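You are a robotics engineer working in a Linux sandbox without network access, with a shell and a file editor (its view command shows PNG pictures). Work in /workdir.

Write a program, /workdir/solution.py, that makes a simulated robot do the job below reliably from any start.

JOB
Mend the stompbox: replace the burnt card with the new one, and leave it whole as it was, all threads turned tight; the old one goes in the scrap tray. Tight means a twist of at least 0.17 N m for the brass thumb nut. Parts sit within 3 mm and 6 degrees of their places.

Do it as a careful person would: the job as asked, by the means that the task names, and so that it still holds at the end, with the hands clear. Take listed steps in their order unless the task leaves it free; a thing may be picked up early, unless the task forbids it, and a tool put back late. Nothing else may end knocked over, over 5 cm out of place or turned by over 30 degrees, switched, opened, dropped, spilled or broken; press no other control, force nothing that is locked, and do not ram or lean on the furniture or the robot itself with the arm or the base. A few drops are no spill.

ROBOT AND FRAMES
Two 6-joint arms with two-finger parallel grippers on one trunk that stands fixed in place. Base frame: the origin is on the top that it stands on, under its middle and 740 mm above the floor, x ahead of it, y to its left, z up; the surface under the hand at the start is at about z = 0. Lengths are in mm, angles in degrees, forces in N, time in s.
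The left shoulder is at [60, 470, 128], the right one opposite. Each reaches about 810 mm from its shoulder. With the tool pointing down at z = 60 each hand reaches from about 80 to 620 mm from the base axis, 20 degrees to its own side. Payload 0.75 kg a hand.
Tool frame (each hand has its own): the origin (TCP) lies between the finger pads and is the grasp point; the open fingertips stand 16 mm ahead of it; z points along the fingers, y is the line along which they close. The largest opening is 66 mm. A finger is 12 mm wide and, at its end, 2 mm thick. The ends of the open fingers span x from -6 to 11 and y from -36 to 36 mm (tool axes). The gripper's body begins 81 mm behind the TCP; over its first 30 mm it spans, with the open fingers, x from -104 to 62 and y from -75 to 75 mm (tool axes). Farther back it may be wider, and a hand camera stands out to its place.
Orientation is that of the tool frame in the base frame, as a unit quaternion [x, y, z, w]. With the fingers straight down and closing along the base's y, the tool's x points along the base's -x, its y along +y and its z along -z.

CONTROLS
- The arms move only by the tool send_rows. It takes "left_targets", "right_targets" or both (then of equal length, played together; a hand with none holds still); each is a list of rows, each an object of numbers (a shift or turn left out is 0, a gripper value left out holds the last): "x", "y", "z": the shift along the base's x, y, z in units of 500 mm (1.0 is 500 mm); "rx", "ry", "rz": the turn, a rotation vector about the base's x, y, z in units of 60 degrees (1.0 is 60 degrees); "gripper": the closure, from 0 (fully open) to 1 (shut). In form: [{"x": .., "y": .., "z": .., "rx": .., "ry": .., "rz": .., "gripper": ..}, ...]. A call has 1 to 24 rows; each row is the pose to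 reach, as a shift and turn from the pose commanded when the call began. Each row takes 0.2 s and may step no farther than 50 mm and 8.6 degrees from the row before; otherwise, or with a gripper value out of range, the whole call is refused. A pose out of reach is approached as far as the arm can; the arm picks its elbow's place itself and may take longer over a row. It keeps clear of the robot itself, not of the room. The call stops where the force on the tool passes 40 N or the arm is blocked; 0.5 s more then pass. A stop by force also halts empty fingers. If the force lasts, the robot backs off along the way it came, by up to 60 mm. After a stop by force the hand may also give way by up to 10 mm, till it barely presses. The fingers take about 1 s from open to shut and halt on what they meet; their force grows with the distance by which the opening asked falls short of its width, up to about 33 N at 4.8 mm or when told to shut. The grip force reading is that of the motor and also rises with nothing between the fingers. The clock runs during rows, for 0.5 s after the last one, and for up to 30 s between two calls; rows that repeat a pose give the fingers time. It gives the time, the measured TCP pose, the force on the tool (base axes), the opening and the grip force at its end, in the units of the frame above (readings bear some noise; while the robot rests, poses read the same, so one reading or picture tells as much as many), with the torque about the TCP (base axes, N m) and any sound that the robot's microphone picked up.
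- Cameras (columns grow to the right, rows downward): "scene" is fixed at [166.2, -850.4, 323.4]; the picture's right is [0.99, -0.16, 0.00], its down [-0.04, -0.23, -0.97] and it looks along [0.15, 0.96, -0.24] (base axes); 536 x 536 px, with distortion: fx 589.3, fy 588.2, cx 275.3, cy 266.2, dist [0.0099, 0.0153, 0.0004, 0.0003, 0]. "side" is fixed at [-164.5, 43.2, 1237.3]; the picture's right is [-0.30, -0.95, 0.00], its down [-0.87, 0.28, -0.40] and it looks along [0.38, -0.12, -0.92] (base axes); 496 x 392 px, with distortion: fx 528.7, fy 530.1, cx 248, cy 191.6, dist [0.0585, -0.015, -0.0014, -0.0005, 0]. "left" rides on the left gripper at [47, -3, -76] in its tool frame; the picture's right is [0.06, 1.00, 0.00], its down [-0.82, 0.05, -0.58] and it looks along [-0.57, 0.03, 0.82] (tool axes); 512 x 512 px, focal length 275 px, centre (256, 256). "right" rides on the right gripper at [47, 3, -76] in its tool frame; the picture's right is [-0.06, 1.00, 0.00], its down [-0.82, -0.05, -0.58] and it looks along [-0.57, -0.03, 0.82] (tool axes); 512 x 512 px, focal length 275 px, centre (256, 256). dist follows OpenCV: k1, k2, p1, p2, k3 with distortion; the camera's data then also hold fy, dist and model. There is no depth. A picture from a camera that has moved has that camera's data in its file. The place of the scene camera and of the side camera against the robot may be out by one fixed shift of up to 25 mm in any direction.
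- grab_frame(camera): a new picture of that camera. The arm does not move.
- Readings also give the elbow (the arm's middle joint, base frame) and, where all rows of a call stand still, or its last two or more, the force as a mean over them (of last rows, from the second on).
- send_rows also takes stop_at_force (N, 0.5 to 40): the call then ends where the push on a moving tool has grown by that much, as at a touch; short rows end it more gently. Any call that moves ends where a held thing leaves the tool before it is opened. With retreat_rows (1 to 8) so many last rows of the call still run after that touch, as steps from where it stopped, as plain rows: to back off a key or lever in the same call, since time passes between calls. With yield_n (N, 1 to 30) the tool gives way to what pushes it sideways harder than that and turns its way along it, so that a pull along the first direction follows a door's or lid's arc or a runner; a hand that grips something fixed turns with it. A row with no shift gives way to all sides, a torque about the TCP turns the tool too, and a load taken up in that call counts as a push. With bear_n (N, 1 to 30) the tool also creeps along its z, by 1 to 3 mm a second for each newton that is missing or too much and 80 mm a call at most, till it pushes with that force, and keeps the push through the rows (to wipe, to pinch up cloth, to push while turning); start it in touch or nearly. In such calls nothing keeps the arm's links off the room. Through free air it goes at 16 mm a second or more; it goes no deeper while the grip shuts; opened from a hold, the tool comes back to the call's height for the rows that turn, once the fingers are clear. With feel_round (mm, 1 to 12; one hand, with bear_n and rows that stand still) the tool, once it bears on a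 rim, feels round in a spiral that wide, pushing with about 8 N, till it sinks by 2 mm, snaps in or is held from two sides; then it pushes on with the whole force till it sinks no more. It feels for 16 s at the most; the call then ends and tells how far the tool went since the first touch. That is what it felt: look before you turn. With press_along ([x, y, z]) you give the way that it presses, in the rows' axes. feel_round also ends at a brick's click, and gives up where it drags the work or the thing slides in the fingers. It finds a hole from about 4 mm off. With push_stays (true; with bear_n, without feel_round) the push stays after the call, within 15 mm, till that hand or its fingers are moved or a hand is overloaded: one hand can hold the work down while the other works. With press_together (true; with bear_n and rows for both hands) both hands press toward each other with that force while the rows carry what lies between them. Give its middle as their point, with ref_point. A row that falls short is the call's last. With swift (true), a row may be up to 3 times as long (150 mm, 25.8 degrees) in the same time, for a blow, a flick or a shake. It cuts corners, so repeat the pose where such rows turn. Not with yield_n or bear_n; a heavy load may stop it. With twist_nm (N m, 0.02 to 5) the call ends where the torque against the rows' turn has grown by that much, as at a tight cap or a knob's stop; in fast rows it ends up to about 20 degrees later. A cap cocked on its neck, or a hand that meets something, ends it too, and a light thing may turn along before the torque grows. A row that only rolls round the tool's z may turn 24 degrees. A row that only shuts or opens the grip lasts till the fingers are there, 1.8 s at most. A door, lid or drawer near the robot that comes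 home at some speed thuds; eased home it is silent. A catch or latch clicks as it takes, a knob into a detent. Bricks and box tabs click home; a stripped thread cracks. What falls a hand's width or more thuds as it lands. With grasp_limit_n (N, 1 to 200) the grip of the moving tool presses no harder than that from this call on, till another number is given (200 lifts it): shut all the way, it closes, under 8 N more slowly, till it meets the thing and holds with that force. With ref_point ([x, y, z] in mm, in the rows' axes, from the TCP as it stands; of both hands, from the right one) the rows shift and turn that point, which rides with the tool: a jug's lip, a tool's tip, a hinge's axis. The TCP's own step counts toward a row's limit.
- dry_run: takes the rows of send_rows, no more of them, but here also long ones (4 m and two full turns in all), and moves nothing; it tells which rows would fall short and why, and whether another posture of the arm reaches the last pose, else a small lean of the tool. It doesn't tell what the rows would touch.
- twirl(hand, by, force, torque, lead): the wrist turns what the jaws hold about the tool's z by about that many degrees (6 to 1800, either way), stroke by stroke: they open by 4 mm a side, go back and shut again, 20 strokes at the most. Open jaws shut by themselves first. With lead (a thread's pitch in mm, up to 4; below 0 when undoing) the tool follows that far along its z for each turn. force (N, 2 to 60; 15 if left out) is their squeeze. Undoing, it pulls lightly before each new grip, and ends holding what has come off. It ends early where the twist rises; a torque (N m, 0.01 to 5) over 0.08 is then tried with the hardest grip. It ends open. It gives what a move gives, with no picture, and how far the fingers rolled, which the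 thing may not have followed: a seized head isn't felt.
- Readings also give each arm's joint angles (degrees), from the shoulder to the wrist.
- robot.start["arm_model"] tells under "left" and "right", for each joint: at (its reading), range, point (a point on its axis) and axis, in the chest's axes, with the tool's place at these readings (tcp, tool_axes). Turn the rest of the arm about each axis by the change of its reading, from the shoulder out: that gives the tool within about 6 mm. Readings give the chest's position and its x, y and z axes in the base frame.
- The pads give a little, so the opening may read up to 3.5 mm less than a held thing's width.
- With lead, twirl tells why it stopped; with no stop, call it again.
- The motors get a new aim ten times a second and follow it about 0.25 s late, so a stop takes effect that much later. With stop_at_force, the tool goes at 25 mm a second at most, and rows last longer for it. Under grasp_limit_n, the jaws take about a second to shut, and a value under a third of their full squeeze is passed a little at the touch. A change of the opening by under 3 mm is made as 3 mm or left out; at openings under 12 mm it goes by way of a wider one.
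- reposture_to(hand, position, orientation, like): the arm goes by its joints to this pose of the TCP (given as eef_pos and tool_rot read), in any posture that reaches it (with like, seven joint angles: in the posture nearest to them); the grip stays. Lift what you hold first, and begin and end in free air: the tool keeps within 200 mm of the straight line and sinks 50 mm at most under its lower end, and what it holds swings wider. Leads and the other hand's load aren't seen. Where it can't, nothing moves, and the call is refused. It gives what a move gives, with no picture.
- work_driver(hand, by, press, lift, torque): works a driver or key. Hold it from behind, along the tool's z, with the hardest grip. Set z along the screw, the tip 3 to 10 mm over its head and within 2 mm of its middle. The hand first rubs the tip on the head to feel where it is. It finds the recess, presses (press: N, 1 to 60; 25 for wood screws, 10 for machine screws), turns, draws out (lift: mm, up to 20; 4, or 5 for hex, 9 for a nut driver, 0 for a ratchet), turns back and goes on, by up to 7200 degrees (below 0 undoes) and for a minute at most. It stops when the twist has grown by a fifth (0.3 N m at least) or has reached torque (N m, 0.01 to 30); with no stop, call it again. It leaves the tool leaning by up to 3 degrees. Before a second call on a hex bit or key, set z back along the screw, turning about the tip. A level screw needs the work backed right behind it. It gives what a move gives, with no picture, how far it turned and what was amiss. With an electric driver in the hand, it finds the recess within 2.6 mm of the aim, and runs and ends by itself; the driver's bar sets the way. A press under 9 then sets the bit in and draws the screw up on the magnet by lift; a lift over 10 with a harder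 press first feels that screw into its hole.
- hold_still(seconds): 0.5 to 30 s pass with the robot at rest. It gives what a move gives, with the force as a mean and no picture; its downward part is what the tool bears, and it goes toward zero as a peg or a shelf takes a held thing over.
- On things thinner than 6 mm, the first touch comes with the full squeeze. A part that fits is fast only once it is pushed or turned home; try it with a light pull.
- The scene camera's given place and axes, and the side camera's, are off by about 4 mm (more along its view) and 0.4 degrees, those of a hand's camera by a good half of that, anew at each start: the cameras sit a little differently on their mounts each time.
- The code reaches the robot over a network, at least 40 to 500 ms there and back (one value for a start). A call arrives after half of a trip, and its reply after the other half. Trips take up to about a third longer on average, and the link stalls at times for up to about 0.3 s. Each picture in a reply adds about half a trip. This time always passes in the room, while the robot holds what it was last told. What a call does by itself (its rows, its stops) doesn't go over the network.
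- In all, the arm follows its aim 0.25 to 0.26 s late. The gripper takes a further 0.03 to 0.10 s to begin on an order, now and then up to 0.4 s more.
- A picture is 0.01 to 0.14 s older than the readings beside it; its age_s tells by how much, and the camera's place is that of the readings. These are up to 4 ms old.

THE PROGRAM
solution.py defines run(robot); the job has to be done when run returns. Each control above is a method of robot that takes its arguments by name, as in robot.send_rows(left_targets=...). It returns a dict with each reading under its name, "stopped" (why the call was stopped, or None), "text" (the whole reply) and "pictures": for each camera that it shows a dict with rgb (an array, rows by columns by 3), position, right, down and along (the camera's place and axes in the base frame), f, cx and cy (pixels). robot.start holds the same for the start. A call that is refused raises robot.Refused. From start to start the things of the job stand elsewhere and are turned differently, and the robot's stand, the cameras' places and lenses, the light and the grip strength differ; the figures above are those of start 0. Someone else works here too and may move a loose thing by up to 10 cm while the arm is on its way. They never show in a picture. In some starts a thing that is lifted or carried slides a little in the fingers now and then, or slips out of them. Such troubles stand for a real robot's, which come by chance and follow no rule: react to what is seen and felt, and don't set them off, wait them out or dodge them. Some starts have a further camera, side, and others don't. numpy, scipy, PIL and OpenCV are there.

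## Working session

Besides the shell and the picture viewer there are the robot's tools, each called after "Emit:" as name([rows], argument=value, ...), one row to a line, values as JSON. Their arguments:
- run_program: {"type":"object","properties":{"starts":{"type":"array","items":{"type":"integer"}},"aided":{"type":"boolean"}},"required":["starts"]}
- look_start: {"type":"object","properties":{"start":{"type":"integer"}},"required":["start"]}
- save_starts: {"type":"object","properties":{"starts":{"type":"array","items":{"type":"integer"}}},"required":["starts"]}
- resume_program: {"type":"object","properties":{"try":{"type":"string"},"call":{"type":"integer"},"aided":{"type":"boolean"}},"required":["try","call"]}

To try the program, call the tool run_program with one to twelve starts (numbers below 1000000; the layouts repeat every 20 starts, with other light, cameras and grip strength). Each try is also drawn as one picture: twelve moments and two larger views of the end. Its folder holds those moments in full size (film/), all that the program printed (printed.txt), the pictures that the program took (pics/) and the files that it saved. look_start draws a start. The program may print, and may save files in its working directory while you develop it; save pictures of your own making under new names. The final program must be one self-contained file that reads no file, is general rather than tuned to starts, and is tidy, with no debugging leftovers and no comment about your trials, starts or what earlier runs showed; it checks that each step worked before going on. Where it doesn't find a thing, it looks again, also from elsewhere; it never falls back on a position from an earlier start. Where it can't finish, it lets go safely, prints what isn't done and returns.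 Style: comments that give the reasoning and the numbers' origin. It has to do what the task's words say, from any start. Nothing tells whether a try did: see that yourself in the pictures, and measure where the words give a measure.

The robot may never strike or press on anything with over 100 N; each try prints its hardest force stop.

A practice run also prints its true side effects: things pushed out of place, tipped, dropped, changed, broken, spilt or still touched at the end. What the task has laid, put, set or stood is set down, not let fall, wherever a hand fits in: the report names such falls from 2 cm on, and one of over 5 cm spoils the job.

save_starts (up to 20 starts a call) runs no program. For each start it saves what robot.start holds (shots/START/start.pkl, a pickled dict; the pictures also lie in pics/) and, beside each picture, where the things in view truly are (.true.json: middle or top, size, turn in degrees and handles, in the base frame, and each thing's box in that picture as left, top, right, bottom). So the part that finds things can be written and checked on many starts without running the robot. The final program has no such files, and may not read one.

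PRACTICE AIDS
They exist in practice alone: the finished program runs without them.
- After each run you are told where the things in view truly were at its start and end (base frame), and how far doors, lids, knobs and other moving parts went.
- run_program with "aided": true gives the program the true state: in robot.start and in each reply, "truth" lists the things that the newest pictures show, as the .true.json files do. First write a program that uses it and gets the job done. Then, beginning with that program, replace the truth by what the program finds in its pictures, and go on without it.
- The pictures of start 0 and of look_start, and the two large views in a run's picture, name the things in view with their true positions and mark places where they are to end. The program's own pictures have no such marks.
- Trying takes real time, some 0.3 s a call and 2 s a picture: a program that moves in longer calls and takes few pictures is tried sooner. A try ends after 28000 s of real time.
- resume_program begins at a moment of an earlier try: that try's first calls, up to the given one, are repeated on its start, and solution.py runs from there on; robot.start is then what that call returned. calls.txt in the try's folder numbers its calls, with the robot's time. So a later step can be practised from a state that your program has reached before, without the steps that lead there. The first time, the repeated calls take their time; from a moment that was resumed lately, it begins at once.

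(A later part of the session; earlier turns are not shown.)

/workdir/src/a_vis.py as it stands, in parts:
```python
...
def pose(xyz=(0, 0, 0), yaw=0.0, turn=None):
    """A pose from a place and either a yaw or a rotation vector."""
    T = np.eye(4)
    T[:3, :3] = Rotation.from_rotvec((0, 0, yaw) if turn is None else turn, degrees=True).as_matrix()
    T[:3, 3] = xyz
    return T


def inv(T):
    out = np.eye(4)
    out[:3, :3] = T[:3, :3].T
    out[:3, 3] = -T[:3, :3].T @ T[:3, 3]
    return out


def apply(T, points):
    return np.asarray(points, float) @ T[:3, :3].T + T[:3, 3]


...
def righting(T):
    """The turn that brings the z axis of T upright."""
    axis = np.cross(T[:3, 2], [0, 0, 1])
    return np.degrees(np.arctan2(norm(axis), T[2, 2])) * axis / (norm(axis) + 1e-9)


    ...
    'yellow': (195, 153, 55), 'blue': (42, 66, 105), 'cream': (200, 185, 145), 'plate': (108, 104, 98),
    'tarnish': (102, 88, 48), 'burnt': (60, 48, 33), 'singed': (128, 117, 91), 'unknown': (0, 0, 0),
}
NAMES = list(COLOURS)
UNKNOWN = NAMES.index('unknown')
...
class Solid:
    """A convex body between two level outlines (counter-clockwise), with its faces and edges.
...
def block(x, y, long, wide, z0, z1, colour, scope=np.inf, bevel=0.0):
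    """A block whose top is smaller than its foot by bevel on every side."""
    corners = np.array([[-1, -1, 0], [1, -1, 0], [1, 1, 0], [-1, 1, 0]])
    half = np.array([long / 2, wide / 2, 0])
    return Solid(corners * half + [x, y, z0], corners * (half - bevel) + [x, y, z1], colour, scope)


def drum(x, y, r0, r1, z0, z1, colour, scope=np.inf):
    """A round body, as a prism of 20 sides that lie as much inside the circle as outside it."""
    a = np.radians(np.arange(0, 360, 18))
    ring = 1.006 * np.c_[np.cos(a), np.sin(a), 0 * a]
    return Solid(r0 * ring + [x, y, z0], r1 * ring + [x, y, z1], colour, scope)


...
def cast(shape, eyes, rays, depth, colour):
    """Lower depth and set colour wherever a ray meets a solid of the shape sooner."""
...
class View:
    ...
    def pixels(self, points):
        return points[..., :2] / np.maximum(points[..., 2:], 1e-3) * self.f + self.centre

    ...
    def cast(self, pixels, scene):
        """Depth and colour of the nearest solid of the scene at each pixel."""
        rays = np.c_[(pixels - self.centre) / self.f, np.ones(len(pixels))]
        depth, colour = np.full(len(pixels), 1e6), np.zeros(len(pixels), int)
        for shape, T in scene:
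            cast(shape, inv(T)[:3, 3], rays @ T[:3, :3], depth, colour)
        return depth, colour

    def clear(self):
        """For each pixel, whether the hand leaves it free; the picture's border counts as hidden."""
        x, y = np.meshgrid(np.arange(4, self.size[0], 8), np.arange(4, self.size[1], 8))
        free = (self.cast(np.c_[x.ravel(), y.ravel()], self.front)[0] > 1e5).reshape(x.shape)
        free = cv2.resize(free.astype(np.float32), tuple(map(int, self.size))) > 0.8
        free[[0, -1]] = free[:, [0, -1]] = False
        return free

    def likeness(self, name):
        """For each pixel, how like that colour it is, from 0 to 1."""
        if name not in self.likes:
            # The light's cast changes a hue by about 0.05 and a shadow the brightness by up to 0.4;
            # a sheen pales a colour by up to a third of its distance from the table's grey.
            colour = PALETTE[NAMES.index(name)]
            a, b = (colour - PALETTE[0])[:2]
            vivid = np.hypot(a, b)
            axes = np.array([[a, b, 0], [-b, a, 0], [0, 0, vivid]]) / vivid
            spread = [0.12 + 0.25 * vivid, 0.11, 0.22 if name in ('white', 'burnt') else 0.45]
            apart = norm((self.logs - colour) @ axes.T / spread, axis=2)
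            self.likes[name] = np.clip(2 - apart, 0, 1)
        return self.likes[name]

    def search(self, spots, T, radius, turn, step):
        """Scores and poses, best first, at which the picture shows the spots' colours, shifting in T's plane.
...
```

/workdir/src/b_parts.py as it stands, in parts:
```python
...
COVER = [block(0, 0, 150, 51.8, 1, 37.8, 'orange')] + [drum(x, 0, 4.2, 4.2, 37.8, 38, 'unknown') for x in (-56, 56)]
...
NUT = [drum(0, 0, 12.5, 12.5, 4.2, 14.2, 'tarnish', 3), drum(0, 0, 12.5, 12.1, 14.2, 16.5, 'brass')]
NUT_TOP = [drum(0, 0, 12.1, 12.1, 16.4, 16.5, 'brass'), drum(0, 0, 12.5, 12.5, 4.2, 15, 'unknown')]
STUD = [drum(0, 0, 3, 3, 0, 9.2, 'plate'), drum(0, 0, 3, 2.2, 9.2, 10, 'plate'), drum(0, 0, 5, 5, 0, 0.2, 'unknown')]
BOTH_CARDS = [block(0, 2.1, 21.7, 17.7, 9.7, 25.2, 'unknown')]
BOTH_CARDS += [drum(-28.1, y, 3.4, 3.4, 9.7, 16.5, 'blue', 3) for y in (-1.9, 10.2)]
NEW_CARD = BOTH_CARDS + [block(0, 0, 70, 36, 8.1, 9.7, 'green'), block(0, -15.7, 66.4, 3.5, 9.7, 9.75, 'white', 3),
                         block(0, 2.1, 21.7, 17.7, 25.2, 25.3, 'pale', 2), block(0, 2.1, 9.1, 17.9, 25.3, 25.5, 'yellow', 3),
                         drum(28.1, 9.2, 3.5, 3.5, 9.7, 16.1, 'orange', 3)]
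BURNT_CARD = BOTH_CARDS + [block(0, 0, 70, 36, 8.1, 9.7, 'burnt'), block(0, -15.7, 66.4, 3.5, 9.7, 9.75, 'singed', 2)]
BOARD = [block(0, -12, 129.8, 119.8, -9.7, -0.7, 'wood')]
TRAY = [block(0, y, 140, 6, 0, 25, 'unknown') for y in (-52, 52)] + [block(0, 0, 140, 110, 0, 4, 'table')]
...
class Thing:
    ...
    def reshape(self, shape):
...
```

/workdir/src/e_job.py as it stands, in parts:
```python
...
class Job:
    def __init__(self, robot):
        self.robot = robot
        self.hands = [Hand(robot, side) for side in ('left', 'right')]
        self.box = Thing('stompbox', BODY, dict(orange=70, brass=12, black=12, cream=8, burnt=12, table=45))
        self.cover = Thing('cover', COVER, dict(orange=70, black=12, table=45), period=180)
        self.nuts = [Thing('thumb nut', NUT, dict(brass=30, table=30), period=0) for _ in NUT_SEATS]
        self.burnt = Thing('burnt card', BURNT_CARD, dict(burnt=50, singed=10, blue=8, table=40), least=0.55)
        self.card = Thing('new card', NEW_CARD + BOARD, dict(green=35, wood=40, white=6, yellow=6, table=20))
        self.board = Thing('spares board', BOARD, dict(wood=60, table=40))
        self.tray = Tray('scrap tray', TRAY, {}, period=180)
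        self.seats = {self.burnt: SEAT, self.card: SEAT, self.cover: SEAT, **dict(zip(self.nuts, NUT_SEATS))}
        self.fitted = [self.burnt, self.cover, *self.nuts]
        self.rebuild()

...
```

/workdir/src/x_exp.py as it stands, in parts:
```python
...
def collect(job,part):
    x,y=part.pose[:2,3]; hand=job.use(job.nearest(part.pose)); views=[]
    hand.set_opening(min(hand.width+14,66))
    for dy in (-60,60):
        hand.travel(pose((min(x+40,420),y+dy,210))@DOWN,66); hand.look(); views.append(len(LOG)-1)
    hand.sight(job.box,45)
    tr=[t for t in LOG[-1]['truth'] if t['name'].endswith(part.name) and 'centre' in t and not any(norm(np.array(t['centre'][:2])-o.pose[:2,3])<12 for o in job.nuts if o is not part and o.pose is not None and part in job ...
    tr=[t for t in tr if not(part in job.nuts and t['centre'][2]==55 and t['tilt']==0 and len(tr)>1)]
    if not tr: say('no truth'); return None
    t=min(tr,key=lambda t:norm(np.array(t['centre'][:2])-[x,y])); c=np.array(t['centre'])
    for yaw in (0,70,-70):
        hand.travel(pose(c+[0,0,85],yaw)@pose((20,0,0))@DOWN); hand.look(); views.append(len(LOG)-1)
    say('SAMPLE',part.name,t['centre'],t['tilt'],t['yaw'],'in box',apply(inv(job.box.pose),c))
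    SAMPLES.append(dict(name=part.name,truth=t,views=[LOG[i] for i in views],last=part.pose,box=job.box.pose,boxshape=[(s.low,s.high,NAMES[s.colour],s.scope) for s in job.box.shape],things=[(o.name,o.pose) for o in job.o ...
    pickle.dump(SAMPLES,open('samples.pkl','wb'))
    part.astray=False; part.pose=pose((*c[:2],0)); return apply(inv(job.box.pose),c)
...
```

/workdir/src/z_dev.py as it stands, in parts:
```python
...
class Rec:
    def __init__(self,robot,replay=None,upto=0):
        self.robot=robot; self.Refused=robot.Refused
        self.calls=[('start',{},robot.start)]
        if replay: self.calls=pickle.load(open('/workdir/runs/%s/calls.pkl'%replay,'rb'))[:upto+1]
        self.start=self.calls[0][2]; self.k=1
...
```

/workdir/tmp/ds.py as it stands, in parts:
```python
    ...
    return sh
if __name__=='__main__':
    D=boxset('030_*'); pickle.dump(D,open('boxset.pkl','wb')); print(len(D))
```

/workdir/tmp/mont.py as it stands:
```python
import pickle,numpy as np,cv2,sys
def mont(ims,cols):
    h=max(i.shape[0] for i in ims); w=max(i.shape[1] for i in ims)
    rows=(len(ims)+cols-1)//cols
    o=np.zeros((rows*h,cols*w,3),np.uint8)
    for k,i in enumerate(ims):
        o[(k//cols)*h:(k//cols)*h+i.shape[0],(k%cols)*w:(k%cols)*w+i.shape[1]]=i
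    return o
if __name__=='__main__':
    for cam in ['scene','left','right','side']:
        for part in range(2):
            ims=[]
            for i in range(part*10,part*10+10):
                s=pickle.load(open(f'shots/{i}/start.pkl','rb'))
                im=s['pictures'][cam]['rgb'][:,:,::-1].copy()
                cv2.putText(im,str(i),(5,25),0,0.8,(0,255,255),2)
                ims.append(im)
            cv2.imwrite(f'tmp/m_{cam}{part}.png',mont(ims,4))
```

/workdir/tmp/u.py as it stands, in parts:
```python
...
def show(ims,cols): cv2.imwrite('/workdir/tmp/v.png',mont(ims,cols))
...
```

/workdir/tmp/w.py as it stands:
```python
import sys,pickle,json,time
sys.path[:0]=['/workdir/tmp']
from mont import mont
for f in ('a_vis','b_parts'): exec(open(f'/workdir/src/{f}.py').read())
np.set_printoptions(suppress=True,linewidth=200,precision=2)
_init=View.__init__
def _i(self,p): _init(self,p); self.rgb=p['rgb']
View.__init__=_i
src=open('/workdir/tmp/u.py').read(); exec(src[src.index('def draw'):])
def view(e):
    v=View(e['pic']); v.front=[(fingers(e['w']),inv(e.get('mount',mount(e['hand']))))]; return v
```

```bash
cd /workdir; grep -H "DROPPED\|SAMPLE\|SHORT\|no truth\|Error" runs/034_*/log.txt | sed 's/runs.034_//; s/.log.txt//' | cut -c1-130; cat > tmp/smp.py <<'E'
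from w import *
import glob
def load(pat='034_*'):
    S=[]
    for f in sorted(glob.glob('/workdir/runs/'+pat+'/samples.pkl')):
        for s in pickle.load(open(f,'rb')): s['run']=f.split('/')[-2][-2:]; S.append(s)
    return S
if __name__=='__main__':
    S=load(); ims=[]
    for k,s in enumerate(S):
        if s['truth']['tilt']<3 and s['name']=='thumb nut': continue
        for e in s['views'][2:]:
            v=view(e); c=v.pixels(apply(inv(e['tool']@e['mount']),s['truth']['centre'])).astype(int)
            r=60 if s['name']!='cover' else 120
            im=cv2.getRectSubPix(v.rgb[...,::-1].copy(),(2*r,2*r),(float(c[0]),float(c[1]))); im=cv2.resize(im,(250,250),interpolation=cv2.INTER_CUBIC)
            cv2.putText(im,'%d t%d'%(k,s['truth']['tilt']),(3,15),0,0.5,(0,255,255),1); ims.append(im)
    show(ims,6)
E
cd tmp; python smp.py
```

```text
start21:46 DROPPED thumb nut from [454.55 133.05  22.1 ]
start21:62 SAMPLE thumb nut [456.0, 130.0, 9.0] 0 141.0 in box [-116.59   49.99    9.82]
start21:99 DROPPED thumb nut from [418.31 -30.58  80.13]
start21:115 SAMPLE thumb nut [421.0, -39.0, 61.0] 0 127.0 in box [61.92 37.32 59.22]
start21:135 DROPPED new card from [402.87  94.31  75.38]
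start21:150 SAMPLE new card [416.0, 135.0, 14.0] 32 -119.0 in box [-114.77    9.05   14.65]
start27:42 DROPPED thumb nut from [140.8  188.56  21.7 ]
start27:58 SAMPLE thumb nut [146.0, 199.0, 9.0] 0 -174.0 in box [-132.35   46.39    9.47]
start27:97 DROPPED thumb nut from [265.14 -22.89  21.59]
start27:114 SAMPLE thumb nut [260.0, -22.0, 9.0] 0 174.0 in box [112.89  16.35  10.61]
start27:135 DROPPED cover from [351.4   69.27  23.82]
start27:151 SAMPLE cover [352.0, 78.0, 19.0] 0 -81.0 in box [ 63.59 167.23  18.18]
start27:177 DROPPED burnt card from [228.13 -14.08  73.03]
start27:192 SAMPLE burnt card [199.0, -4.0, 41.0] 174 -33.0 in box [ 64.15 -26.38  44.06]
start27:212 DROPPED new card from [238.91 178.82  23.71]
start27:228 SAMPLE new card [252.0, 222.0, 22.0] 0 -76.0 in box [-115.1   150.49   21.73]
start28:41 DROPPED thumb nut from [408.81 170.51  85.3 ]
start28:56 SAMPLE thumb nut [409.0, 138.0, 9.0] 0 95.0 in box [-93.75  -7.85  10.48]
start28:89 DROPPED thumb nut from [322.57   9.53  78.8 ]
start28:104 SAMPLE thumb nut [332.0, 28.0, 59.0] 90 174.0 in box [35.42 25.92 58.5 ]
start28:118 DROPPED new card from [363.48  47.54  71.72]
start28:134 SAMPLE new card [353.0, 92.0, 42.0] 37 -140.0 in box [-22.64  -7.86  40.53]
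start36:41 DROPPED thumb nut from [176.45  80.32  83.7 ]
start36:56 SAMPLE thumb nut [176.0, 79.0, 61.0] 0 -175.0 in box [-51.41  34.97  61.49]
start36:91 DROPPED thumb nut from [304.54 -32.07  77.54]
start36:107 SAMPLE thumb nut [283.0, -27.0, 9.0] 0 173.0 in box [98.3  46.3  10.26]
start36:122 DROPPED cover from [211.1   38.81  69.54]
start36:137 SAMPLE cover [211.0, 35.0, 28.0] 0 -52.0 in box [ 1.87 31.43 27.48]
start36:150 DROPPED new card from [223.94  65.88  73.51]
start36:165 SAMPLE new card [240.0, 93.0, 13.0] 0 -63.0 in box [-27.16  89.42  12.48]
start38:40 DROPPED thumb nut from [326.71  45.44  86.12]
start38:55 SAMPLE thumb nut [317.0, 31.0, 9.0] 0 101.0 in box [-97.49  32.81   7.58]
start38:93 DROPPED thumb nut from [ 161.35 -117.83   21.36]
start38:110 SAMPLE thumb nut [155.0, -110.0, 9.0] 0 89.0 in box [119.95  33.45   8.69]
start38:124 DROPPED cover from [247.93 -36.49  83.19]
start38:139 SAMPLE cover [242.0, -31.0, 41.0] 1 -142.0 in box [ 1.69 26.03 40.28]
start38:152 DROPPED new card from [288.58 152.53  24.11]
start38:168 SAMPLE new card [297.0, 176.0, 25.0] 10 -96.0 in box [-166.61 -106.44   24.28]
start39:45 DROPPED thumb nut from [370.22  79.05  24.39]
start39:61 SAMPLE thumb nut [372.0, 85.0, 9.0] 0 130.0 in box [-139.46   72.8    11.4 ]
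start39:94 DROPPED thumb nut from [382.04 -90.12  24.58]
start39:111 SAMPLE thumb nut [383.0, -89.0, 9.0] 0 132.0 in box [ 30.71 125.68   9.61]
start39:127 DROPPED cover from [301.99 -35.19  67.36]
start39:142 SAMPLE cover [302.0, -34.0, 28.0] 0 -104.0 in box [-1.74 33.   28.92]
start39:157 DROPPED new card from [307.95 115.23  24.17]
start39:173 SAMPLE new card [304.0, 113.0, 17.0] 12 -111.0 in box [-144.84   -0.69   17.92]
```

View /workdir/tmp/v.png

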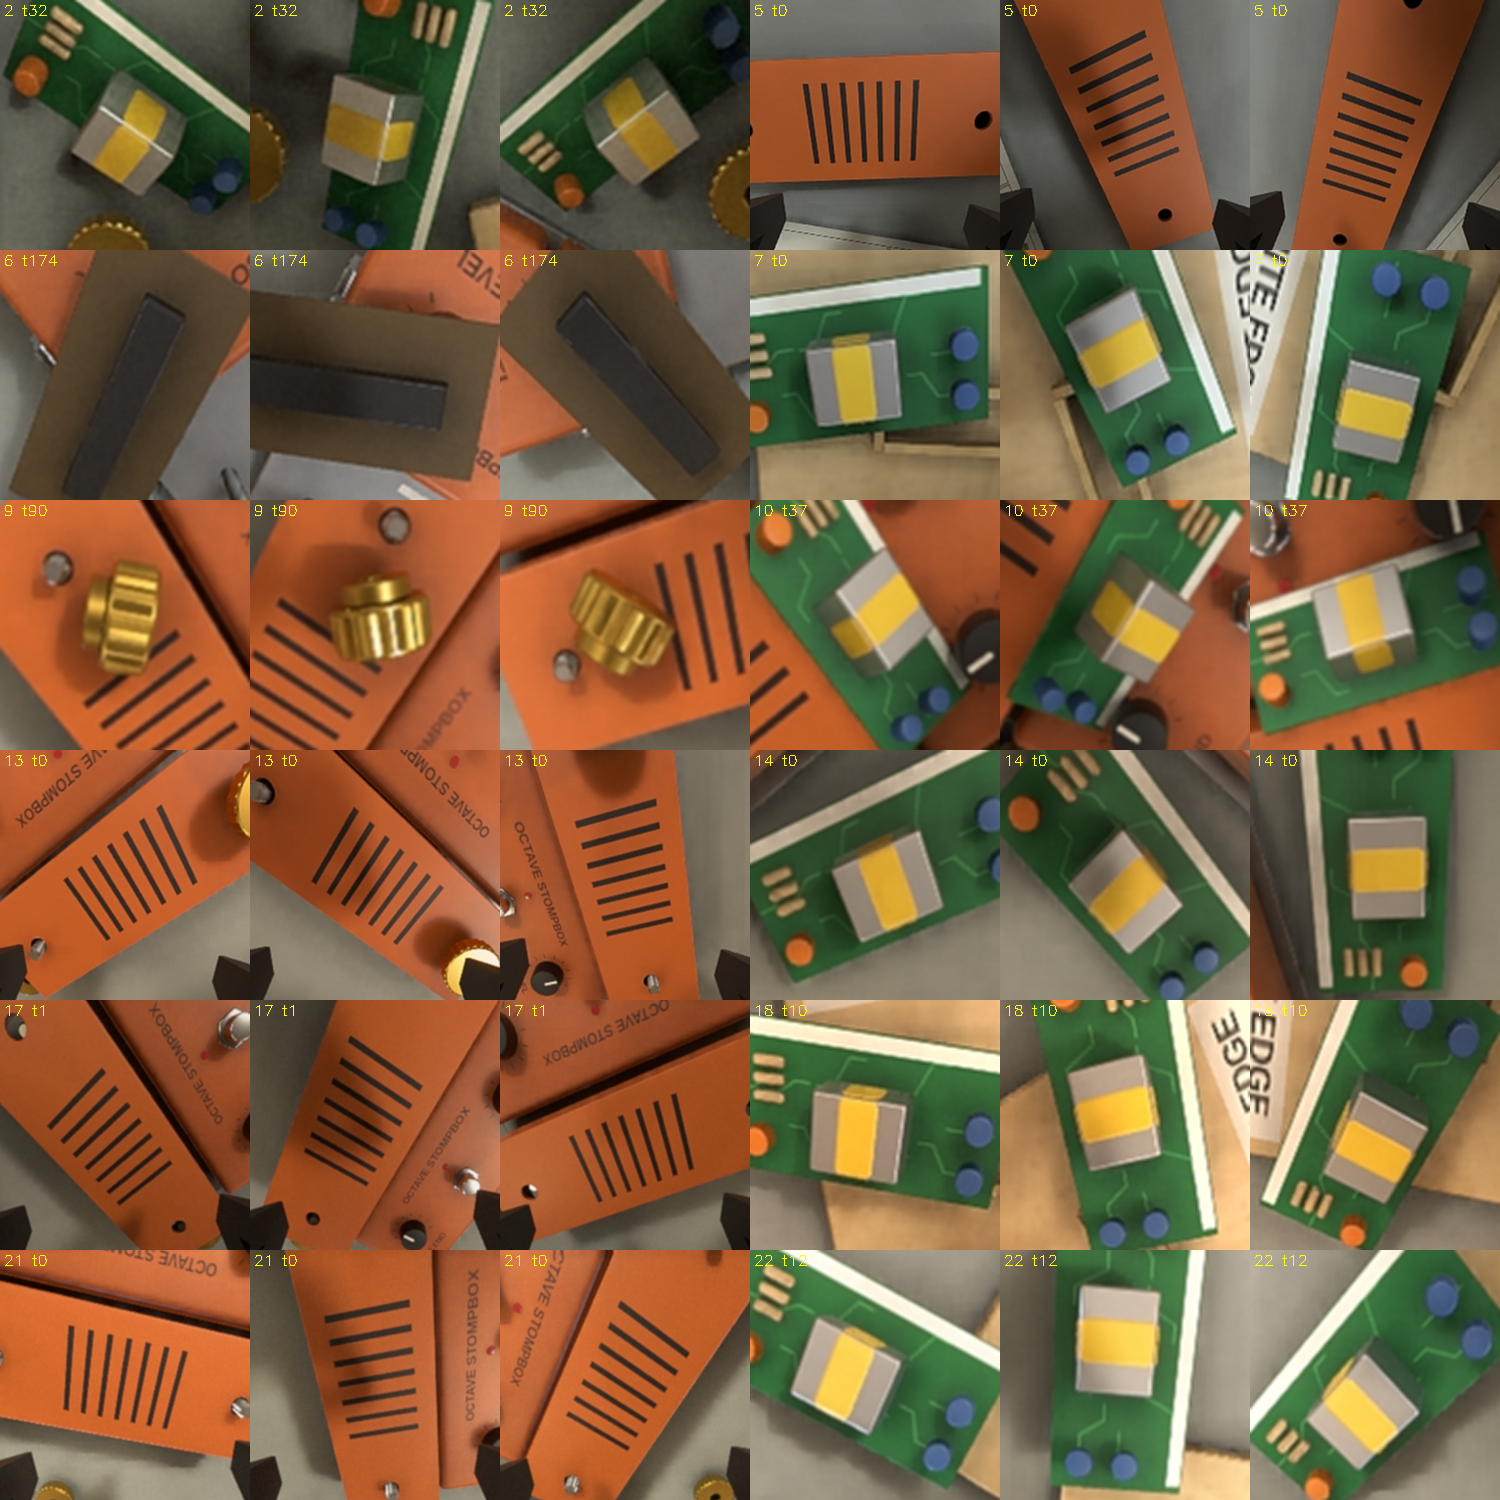

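```bash
cd /workdir; python - <<'E'
def sub(f,a,b,n=1):
    s=open(f).read(); assert s.count(a)>=1,(f,a); open(f,'w').write(s.replace(a,b) if n==0 else s.replace(a,b,n))
A,B='src/a_vis.py','src/b_parts.py'
sub(A,"'singed': (128, 117, 91), ","'singed': (128, 117, 91),\n    'glint': (245, 220, 125), ")
sub(B,"BOTH_CARDS = [block(0, 2.1, 21.7, 17.7, 9.7, 25.2, 'unknown')]","BOTH_CARDS = [block(0, 2.1, 21.7, 17.7, 9.7, 25.2, 'unknown'), block(0, 0, 50.3, 10.3, 0, 8.1, 'black', 2)]")
sub(B,"STUD = [","NUT_WHOLE = [drum(0, 0, 7.5, 7.5, 0, 6, 'brass'), drum(0, 0, 12.4, 12.4, 6, 16.5, 'brass'), drum(0, 0, 3, 3, -0.1, 16.6, 'black')]\nSTUD = [")
E
cat > src/b_stray.py <<'E'


# ---------------------------------------------------------------- finding a part that has fallen

class Relief:
    """The height of the known things over the bench, 3 mm apart; each counts as 3 mm wider than it is."""

    def __init__(self, things):
        self.things = things
        x, y = np.mgrid[0:660:3, -480:480:3]
        spots = np.c_[x.ravel(), y.ravel(), np.full(x.size, 200.0)]
        depth = np.full(len(spots), 200.0)
        for thing in things:
            down = np.tile(-thing.pose[2, :3], (len(spots), 1))
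            cast(thing.shape, apply(inv(thing.pose), spots), down, depth, np.zeros(len(spots), int))
        self.heights = cv2.dilate(200 - depth.reshape(x.shape), np.ones((3, 3)))

    def under(self, points):
        cells = np.clip(np.rint((points[..., :2] - (0, -480)) / 3), 0, np.array(self.heights.shape) - 1).astype(int)
        return self.heights[cells[..., 0], cells[..., 1]]

    def clearance(self, points):
        return (points[..., 2] - self.under(points)).min(axis=-1)


class Stray:
    """What a part looks like from all sides: 150 spots and their colours for each of 200 directions."""

    def __init__(self, shape, pivot):
        rng = np.random.default_rng(0)
        z, round_ = np.linspace(-1, 1, 200), 2.39996 * np.arange(200)
        self.directions = np.c_[np.sqrt(1 - z * z) * np.cos(round_), np.sqrt(1 - z * z) * np.sin(round_), z]
        corners = np.vstack([solid.starts for solid in shape]) - pivot
        self.size, self.pivot = norm(corners, axis=1).max(), pivot
        spots, colours, areas = [], [], []
        for direction in self.directions:
            across = np.linalg.svd(direction[None])[2][1:]
            eyes = pivot + 200 * direction + rng.uniform(-self.size, self.size, (2500, 2)) @ across
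            depth, colour = np.full(len(eyes), 1e6), np.zeros(len(eyes), int)
            cast(shape, eyes, np.tile(-direction, (len(eyes), 1)), depth, colour)
            hits = np.resize(np.flatnonzero(depth < 1e6), 150)
            spots.append(eyes[hits] - depth[hits, None] * direction - pivot)
            colours.append(colour[hits])
            areas.append(np.mean(depth < 1e6))
        self.spots, self.colours, self.areas = np.array(spots, np.float32), np.array(colours), np.array(areas)
        self.hull = np.vstack(spots)[::500]

    def votes(self, view, camera, relief):
        """For each colour and pixel, how much better that colour explains it than the known things do."""
        x, y = np.meshgrid(np.arange(4, view.size[0], 8), np.arange(4, view.size[1], 8))
        scene = [(thing.shape, inv(camera) @ thing.pose) for thing in relief.things]
        expected = view.cast(np.c_[x.ravel(), y.ravel()], scene)[1].reshape(x.shape)
        known = np.full(view.logs.shape[:2], 0.45, np.float32)
        for colour in set(expected.ravel()) - {0, UNKNOWN}:
            near = cv2.resize(cv2.dilate(np.float32(expected == colour), np.ones((5, 5))), tuple(map(int, view.size)))
            known = np.maximum(known, near * view.likeness(NAMES[colour]))
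        votes, free = np.zeros((len(NAMES), *known.shape), np.float32), view.clear()
        for colour in set(self.colours.ravel()) - {UNKNOWN}:
            votes[colour] = (view.likeness(NAMES[colour]) - known) * free
        return votes

    def locate(self, view, camera, relief, near, radius, keep_turn=False):
        """The pose at which the part best explains the picture, and the mean vote for it (0.55 at best).

        Many random poses within radius of near are tried, at rest on the relief, and the best ones climb from there.
        """
        rng, votes = np.random.default_rng(0), self.votes(view, camera, relief)

        def judge(turns, middles):
            R = turns.as_matrix().astype(np.float32).transpose(0, 2, 1)
            eyes = turns.apply(camera[:3, 3] - middles, inverse=True)
            k = np.argmax(eyes @ self.directions.T, axis=1)
            seen = self.spots[k] @ (R @ np.float32(camera[:3, :3])) + np.float32(apply(inv(camera), middles))[:, None]
            at = np.clip(np.rint(view.pixels(seen)), 0, view.size - 1).astype(int)
            mean = votes[self.colours[k], at[..., 1], at[..., 0]].mean(axis=1)
            # Most parts land upright. The readings' heights are good to 10 mm.
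            gap = relief.clearance(self.hull @ R + middles[:, None])
            doubt = 0.015 * (1 - R[:, 2, 2]) + 0.005 * np.maximum(np.abs(gap - 2) - 10, 0)
            doubt += 0.005 * np.maximum(norm(middles[:, :2] - centre[:2], axis=1) - radius - 10, 0)
            return (mean - doubt) * self.areas[k] / np.sum(eyes ** 2, axis=1), mean

        centre, count = apply(near, self.pivot), 2000 if keep_turn else 40000
        middles = centre + rng.uniform(-radius, radius, (count, 3)) * [1, 1, keep_turn]
        turns = Rotation.from_matrix(near[:3, :3])
        if keep_turn:
            turns = Rotation.from_rotvec(rng.normal(0, 0.1, (count, 3))) * turns
        else:
            tilts = rng.normal(0, 1, (count, 3)) * [1, 1, 0] * rng.choice([0.05, 0.3, 2.0], (count, 1))
            turns = Rotation.from_rotvec(tilts) * Rotation.from_rotvec(rng.uniform(-np.pi, np.pi, (count, 1)) * [0, 0, 1])
            middles[:, 2] -= relief.clearance(self.hull @ turns.as_matrix().transpose(0, 2, 1) + middles[:, None])
        for kept, step in zip(np.geomspace(400, 12, 22).astype(int), np.geomspace(5, 0.25, 22)):
            worth, mean = judge(turns, middles)
            # Each of the best poses leaves only its best variant, so that unlike poses stay in the race.
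            best = np.arange(len(worth)) if len(worth) == count else worth.reshape(-1, 24).argmax(axis=1) + np.arange(0, len(worth), 24)
            best = best[np.argsort(-worth[best])[:kept]]
            found = pose(middles[best[0]], turn=turns[best[0]].as_rotvec(degrees=True)) @ pose(-self.pivot), mean[best[0]]
            change = rng.normal(0, step, (kept, 24, 7)) * (rng.random((kept, 24, 7)) < 0.5)
            change[:, 0] = 0
            change, best = change.reshape(-1, 7), np.repeat(best, 24)
            middles = middles[best] + change[:, :3] + change[:, 6:] * (middles[best] - camera[:3, 3]) / 60
            turns = Rotation.from_rotvec(change[:, 3:6] / self.size * 1.5) * turns[best]
        return found
E
python - <<'E'
s=open('/workdir/src/a_vis.py').read()
s=s.replace('''            self.likes[name] = np.clip(2 - apart, 0, 1)
''','''            self.likes[name] = np.clip(2 - apart, 0, 1)
            if name == 'brass':
                self.likes[name] = np.maximum(self.likes[name], self.likeness('glint'))
''')
open('/workdir/src/a_vis.py','w').write(s)
E
sed -i "s/for f in ('a_vis','b_parts')/for f in ('a_vis','b_parts','b_stray')/" tmp/w.py
cat > tmp/t42.py <<'E'
from smp import *
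SH={'thumb nut':NUT_WHOLE,'cover':COVER,'new card':NEW_CARD,'burnt card':BURNT_CARD,'spares board':BOARD,'scrap tray':TRAY}
class T_:
    def __init__(s,sh,p): s.shape,s.pose=sh,p
def mid(sh): c=np.vstack([s.starts for s in sh]); return (c.min(0)+c.max(0))/2
ST={}
def wire(v,sh,T,sc,c,r):
    im=cv2.resize(cv2.getRectSubPix(v.rgb[...,::-1].copy(),(2*r,2*r),(float(c[0]),float(c[1]))),(250,250),interpolation=cv2.INTER_CUBIC); k=125/r
    eye=inv(T)[:3,3]
    for s in sh:
        fc=s.normals@eye>s.offsets; m=fc[s.faces[:,0]]!=fc[s.faces[:,1]]
        if len(s.low)==20: m|=(fc[s.faces[:,0]]|fc[s.faces[:,1]])&(np.arange(60)<40)
        for a,b in zip(s.starts[m],s.ends[m]):
            p,q=[tuple(np.rint(((v.pixels(apply(T,x))-c)*k+124.5)*8).astype(int)) for x in (a,b)]; cv2.line(im,p,q,(255,255,0),1,cv2.LINE_AA,3)
    return im
def scene(s):
    th=[T_([Solid(a,b,c,d) for a,b,c,d in s['boxshape']],s['box'])]+[T_(SH[n] if n!='thumb nut' else NUT,p) for n,p in s['things'] if n!='stompbox']
    return Relief(th)
if __name__=='__main__':
  S=load(sys.argv[3] if len(sys.argv)>3 else '034_*'); ims=[]
  for k in eval(sys.argv[1]):
    s=S[k]; sh=SH[s['name']]; t0=time.time()
    if s['name'] not in ST: ST[s['name']]=Stray(sh,mid(sh))
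    st=ST[s['name']]; rl=scene(s); out=[]; near=s['last']
    for j in eval(sys.argv[2]):
        e=s['views'][j]; v=view(e); cam=e['tool']@e['mount']
        T,m=st.locate(v,cam,rl,s['last'] if j<2 else pose(np.array(s['truth']['centre'])-st.pivot),130 if j<2 else 20)
        out.append('%.2f %s t%d'%(m,(apply(T,st.pivot)-s['truth']['centre']).round().astype(int),norm(righting(T))))
        Tc=inv(cam)@T; im=wire(v,sh,Tc,1,v.pixels(apply(Tc,st.pivot)),int(st.size*1.2*275/apply(Tc,st.pivot)[2])+10)
        cv2.putText(im,'%d.%d %.2f'%(k,j,m),(3,15),0,0.5,(0,255,255),1); ims.append(im)
    print(k,s['name'][:9],'t%d'%s['truth']['tilt'],' | '.join(out),'%.0fs'%(time.time()-t0))
  show(ims,6)
E
cd tmp; python t42.py "[0,1,2,6,9,10,13,17,18]" "[0,2]"
```

```text
0 thumb nut t0 0.48 [ 0 -2 12] t99 | 0.48 [ 0  4 12] t135 3s
1 thumb nut t0 0.53 [  9  12 -38] t28 | 0.52 [  1   6 -33] t23 3s
2 new card t32 0.20 [-47 -25  36] t127 | 0.28 [-2  3  3] t23 4s
6 burnt car t174 0.30 [ 1 -5  1] t166 | 0.47 [ 7 -1 -6] t173 4s
9 thumb nut t90 0.45 [  5  14 -36] t38 | 0.54 [  3  -3 -33] t110 3s
10 new card t37 0.15 [-4 -3 14] t3 | 0.31 [-3 -2 -1] t40 3s
13 cover t0 0.33 [  1 -29  74] t112 | 0.29 [-25 -11  87] t106 4s
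17 cover t1 0.36 [14 -1 44] t141 | 0.34 [-25   6  77] t101 3s
18 new card t10 0.12 [94 39 19] t83 | 0.24 [-2 -3  3] t13 3s
```

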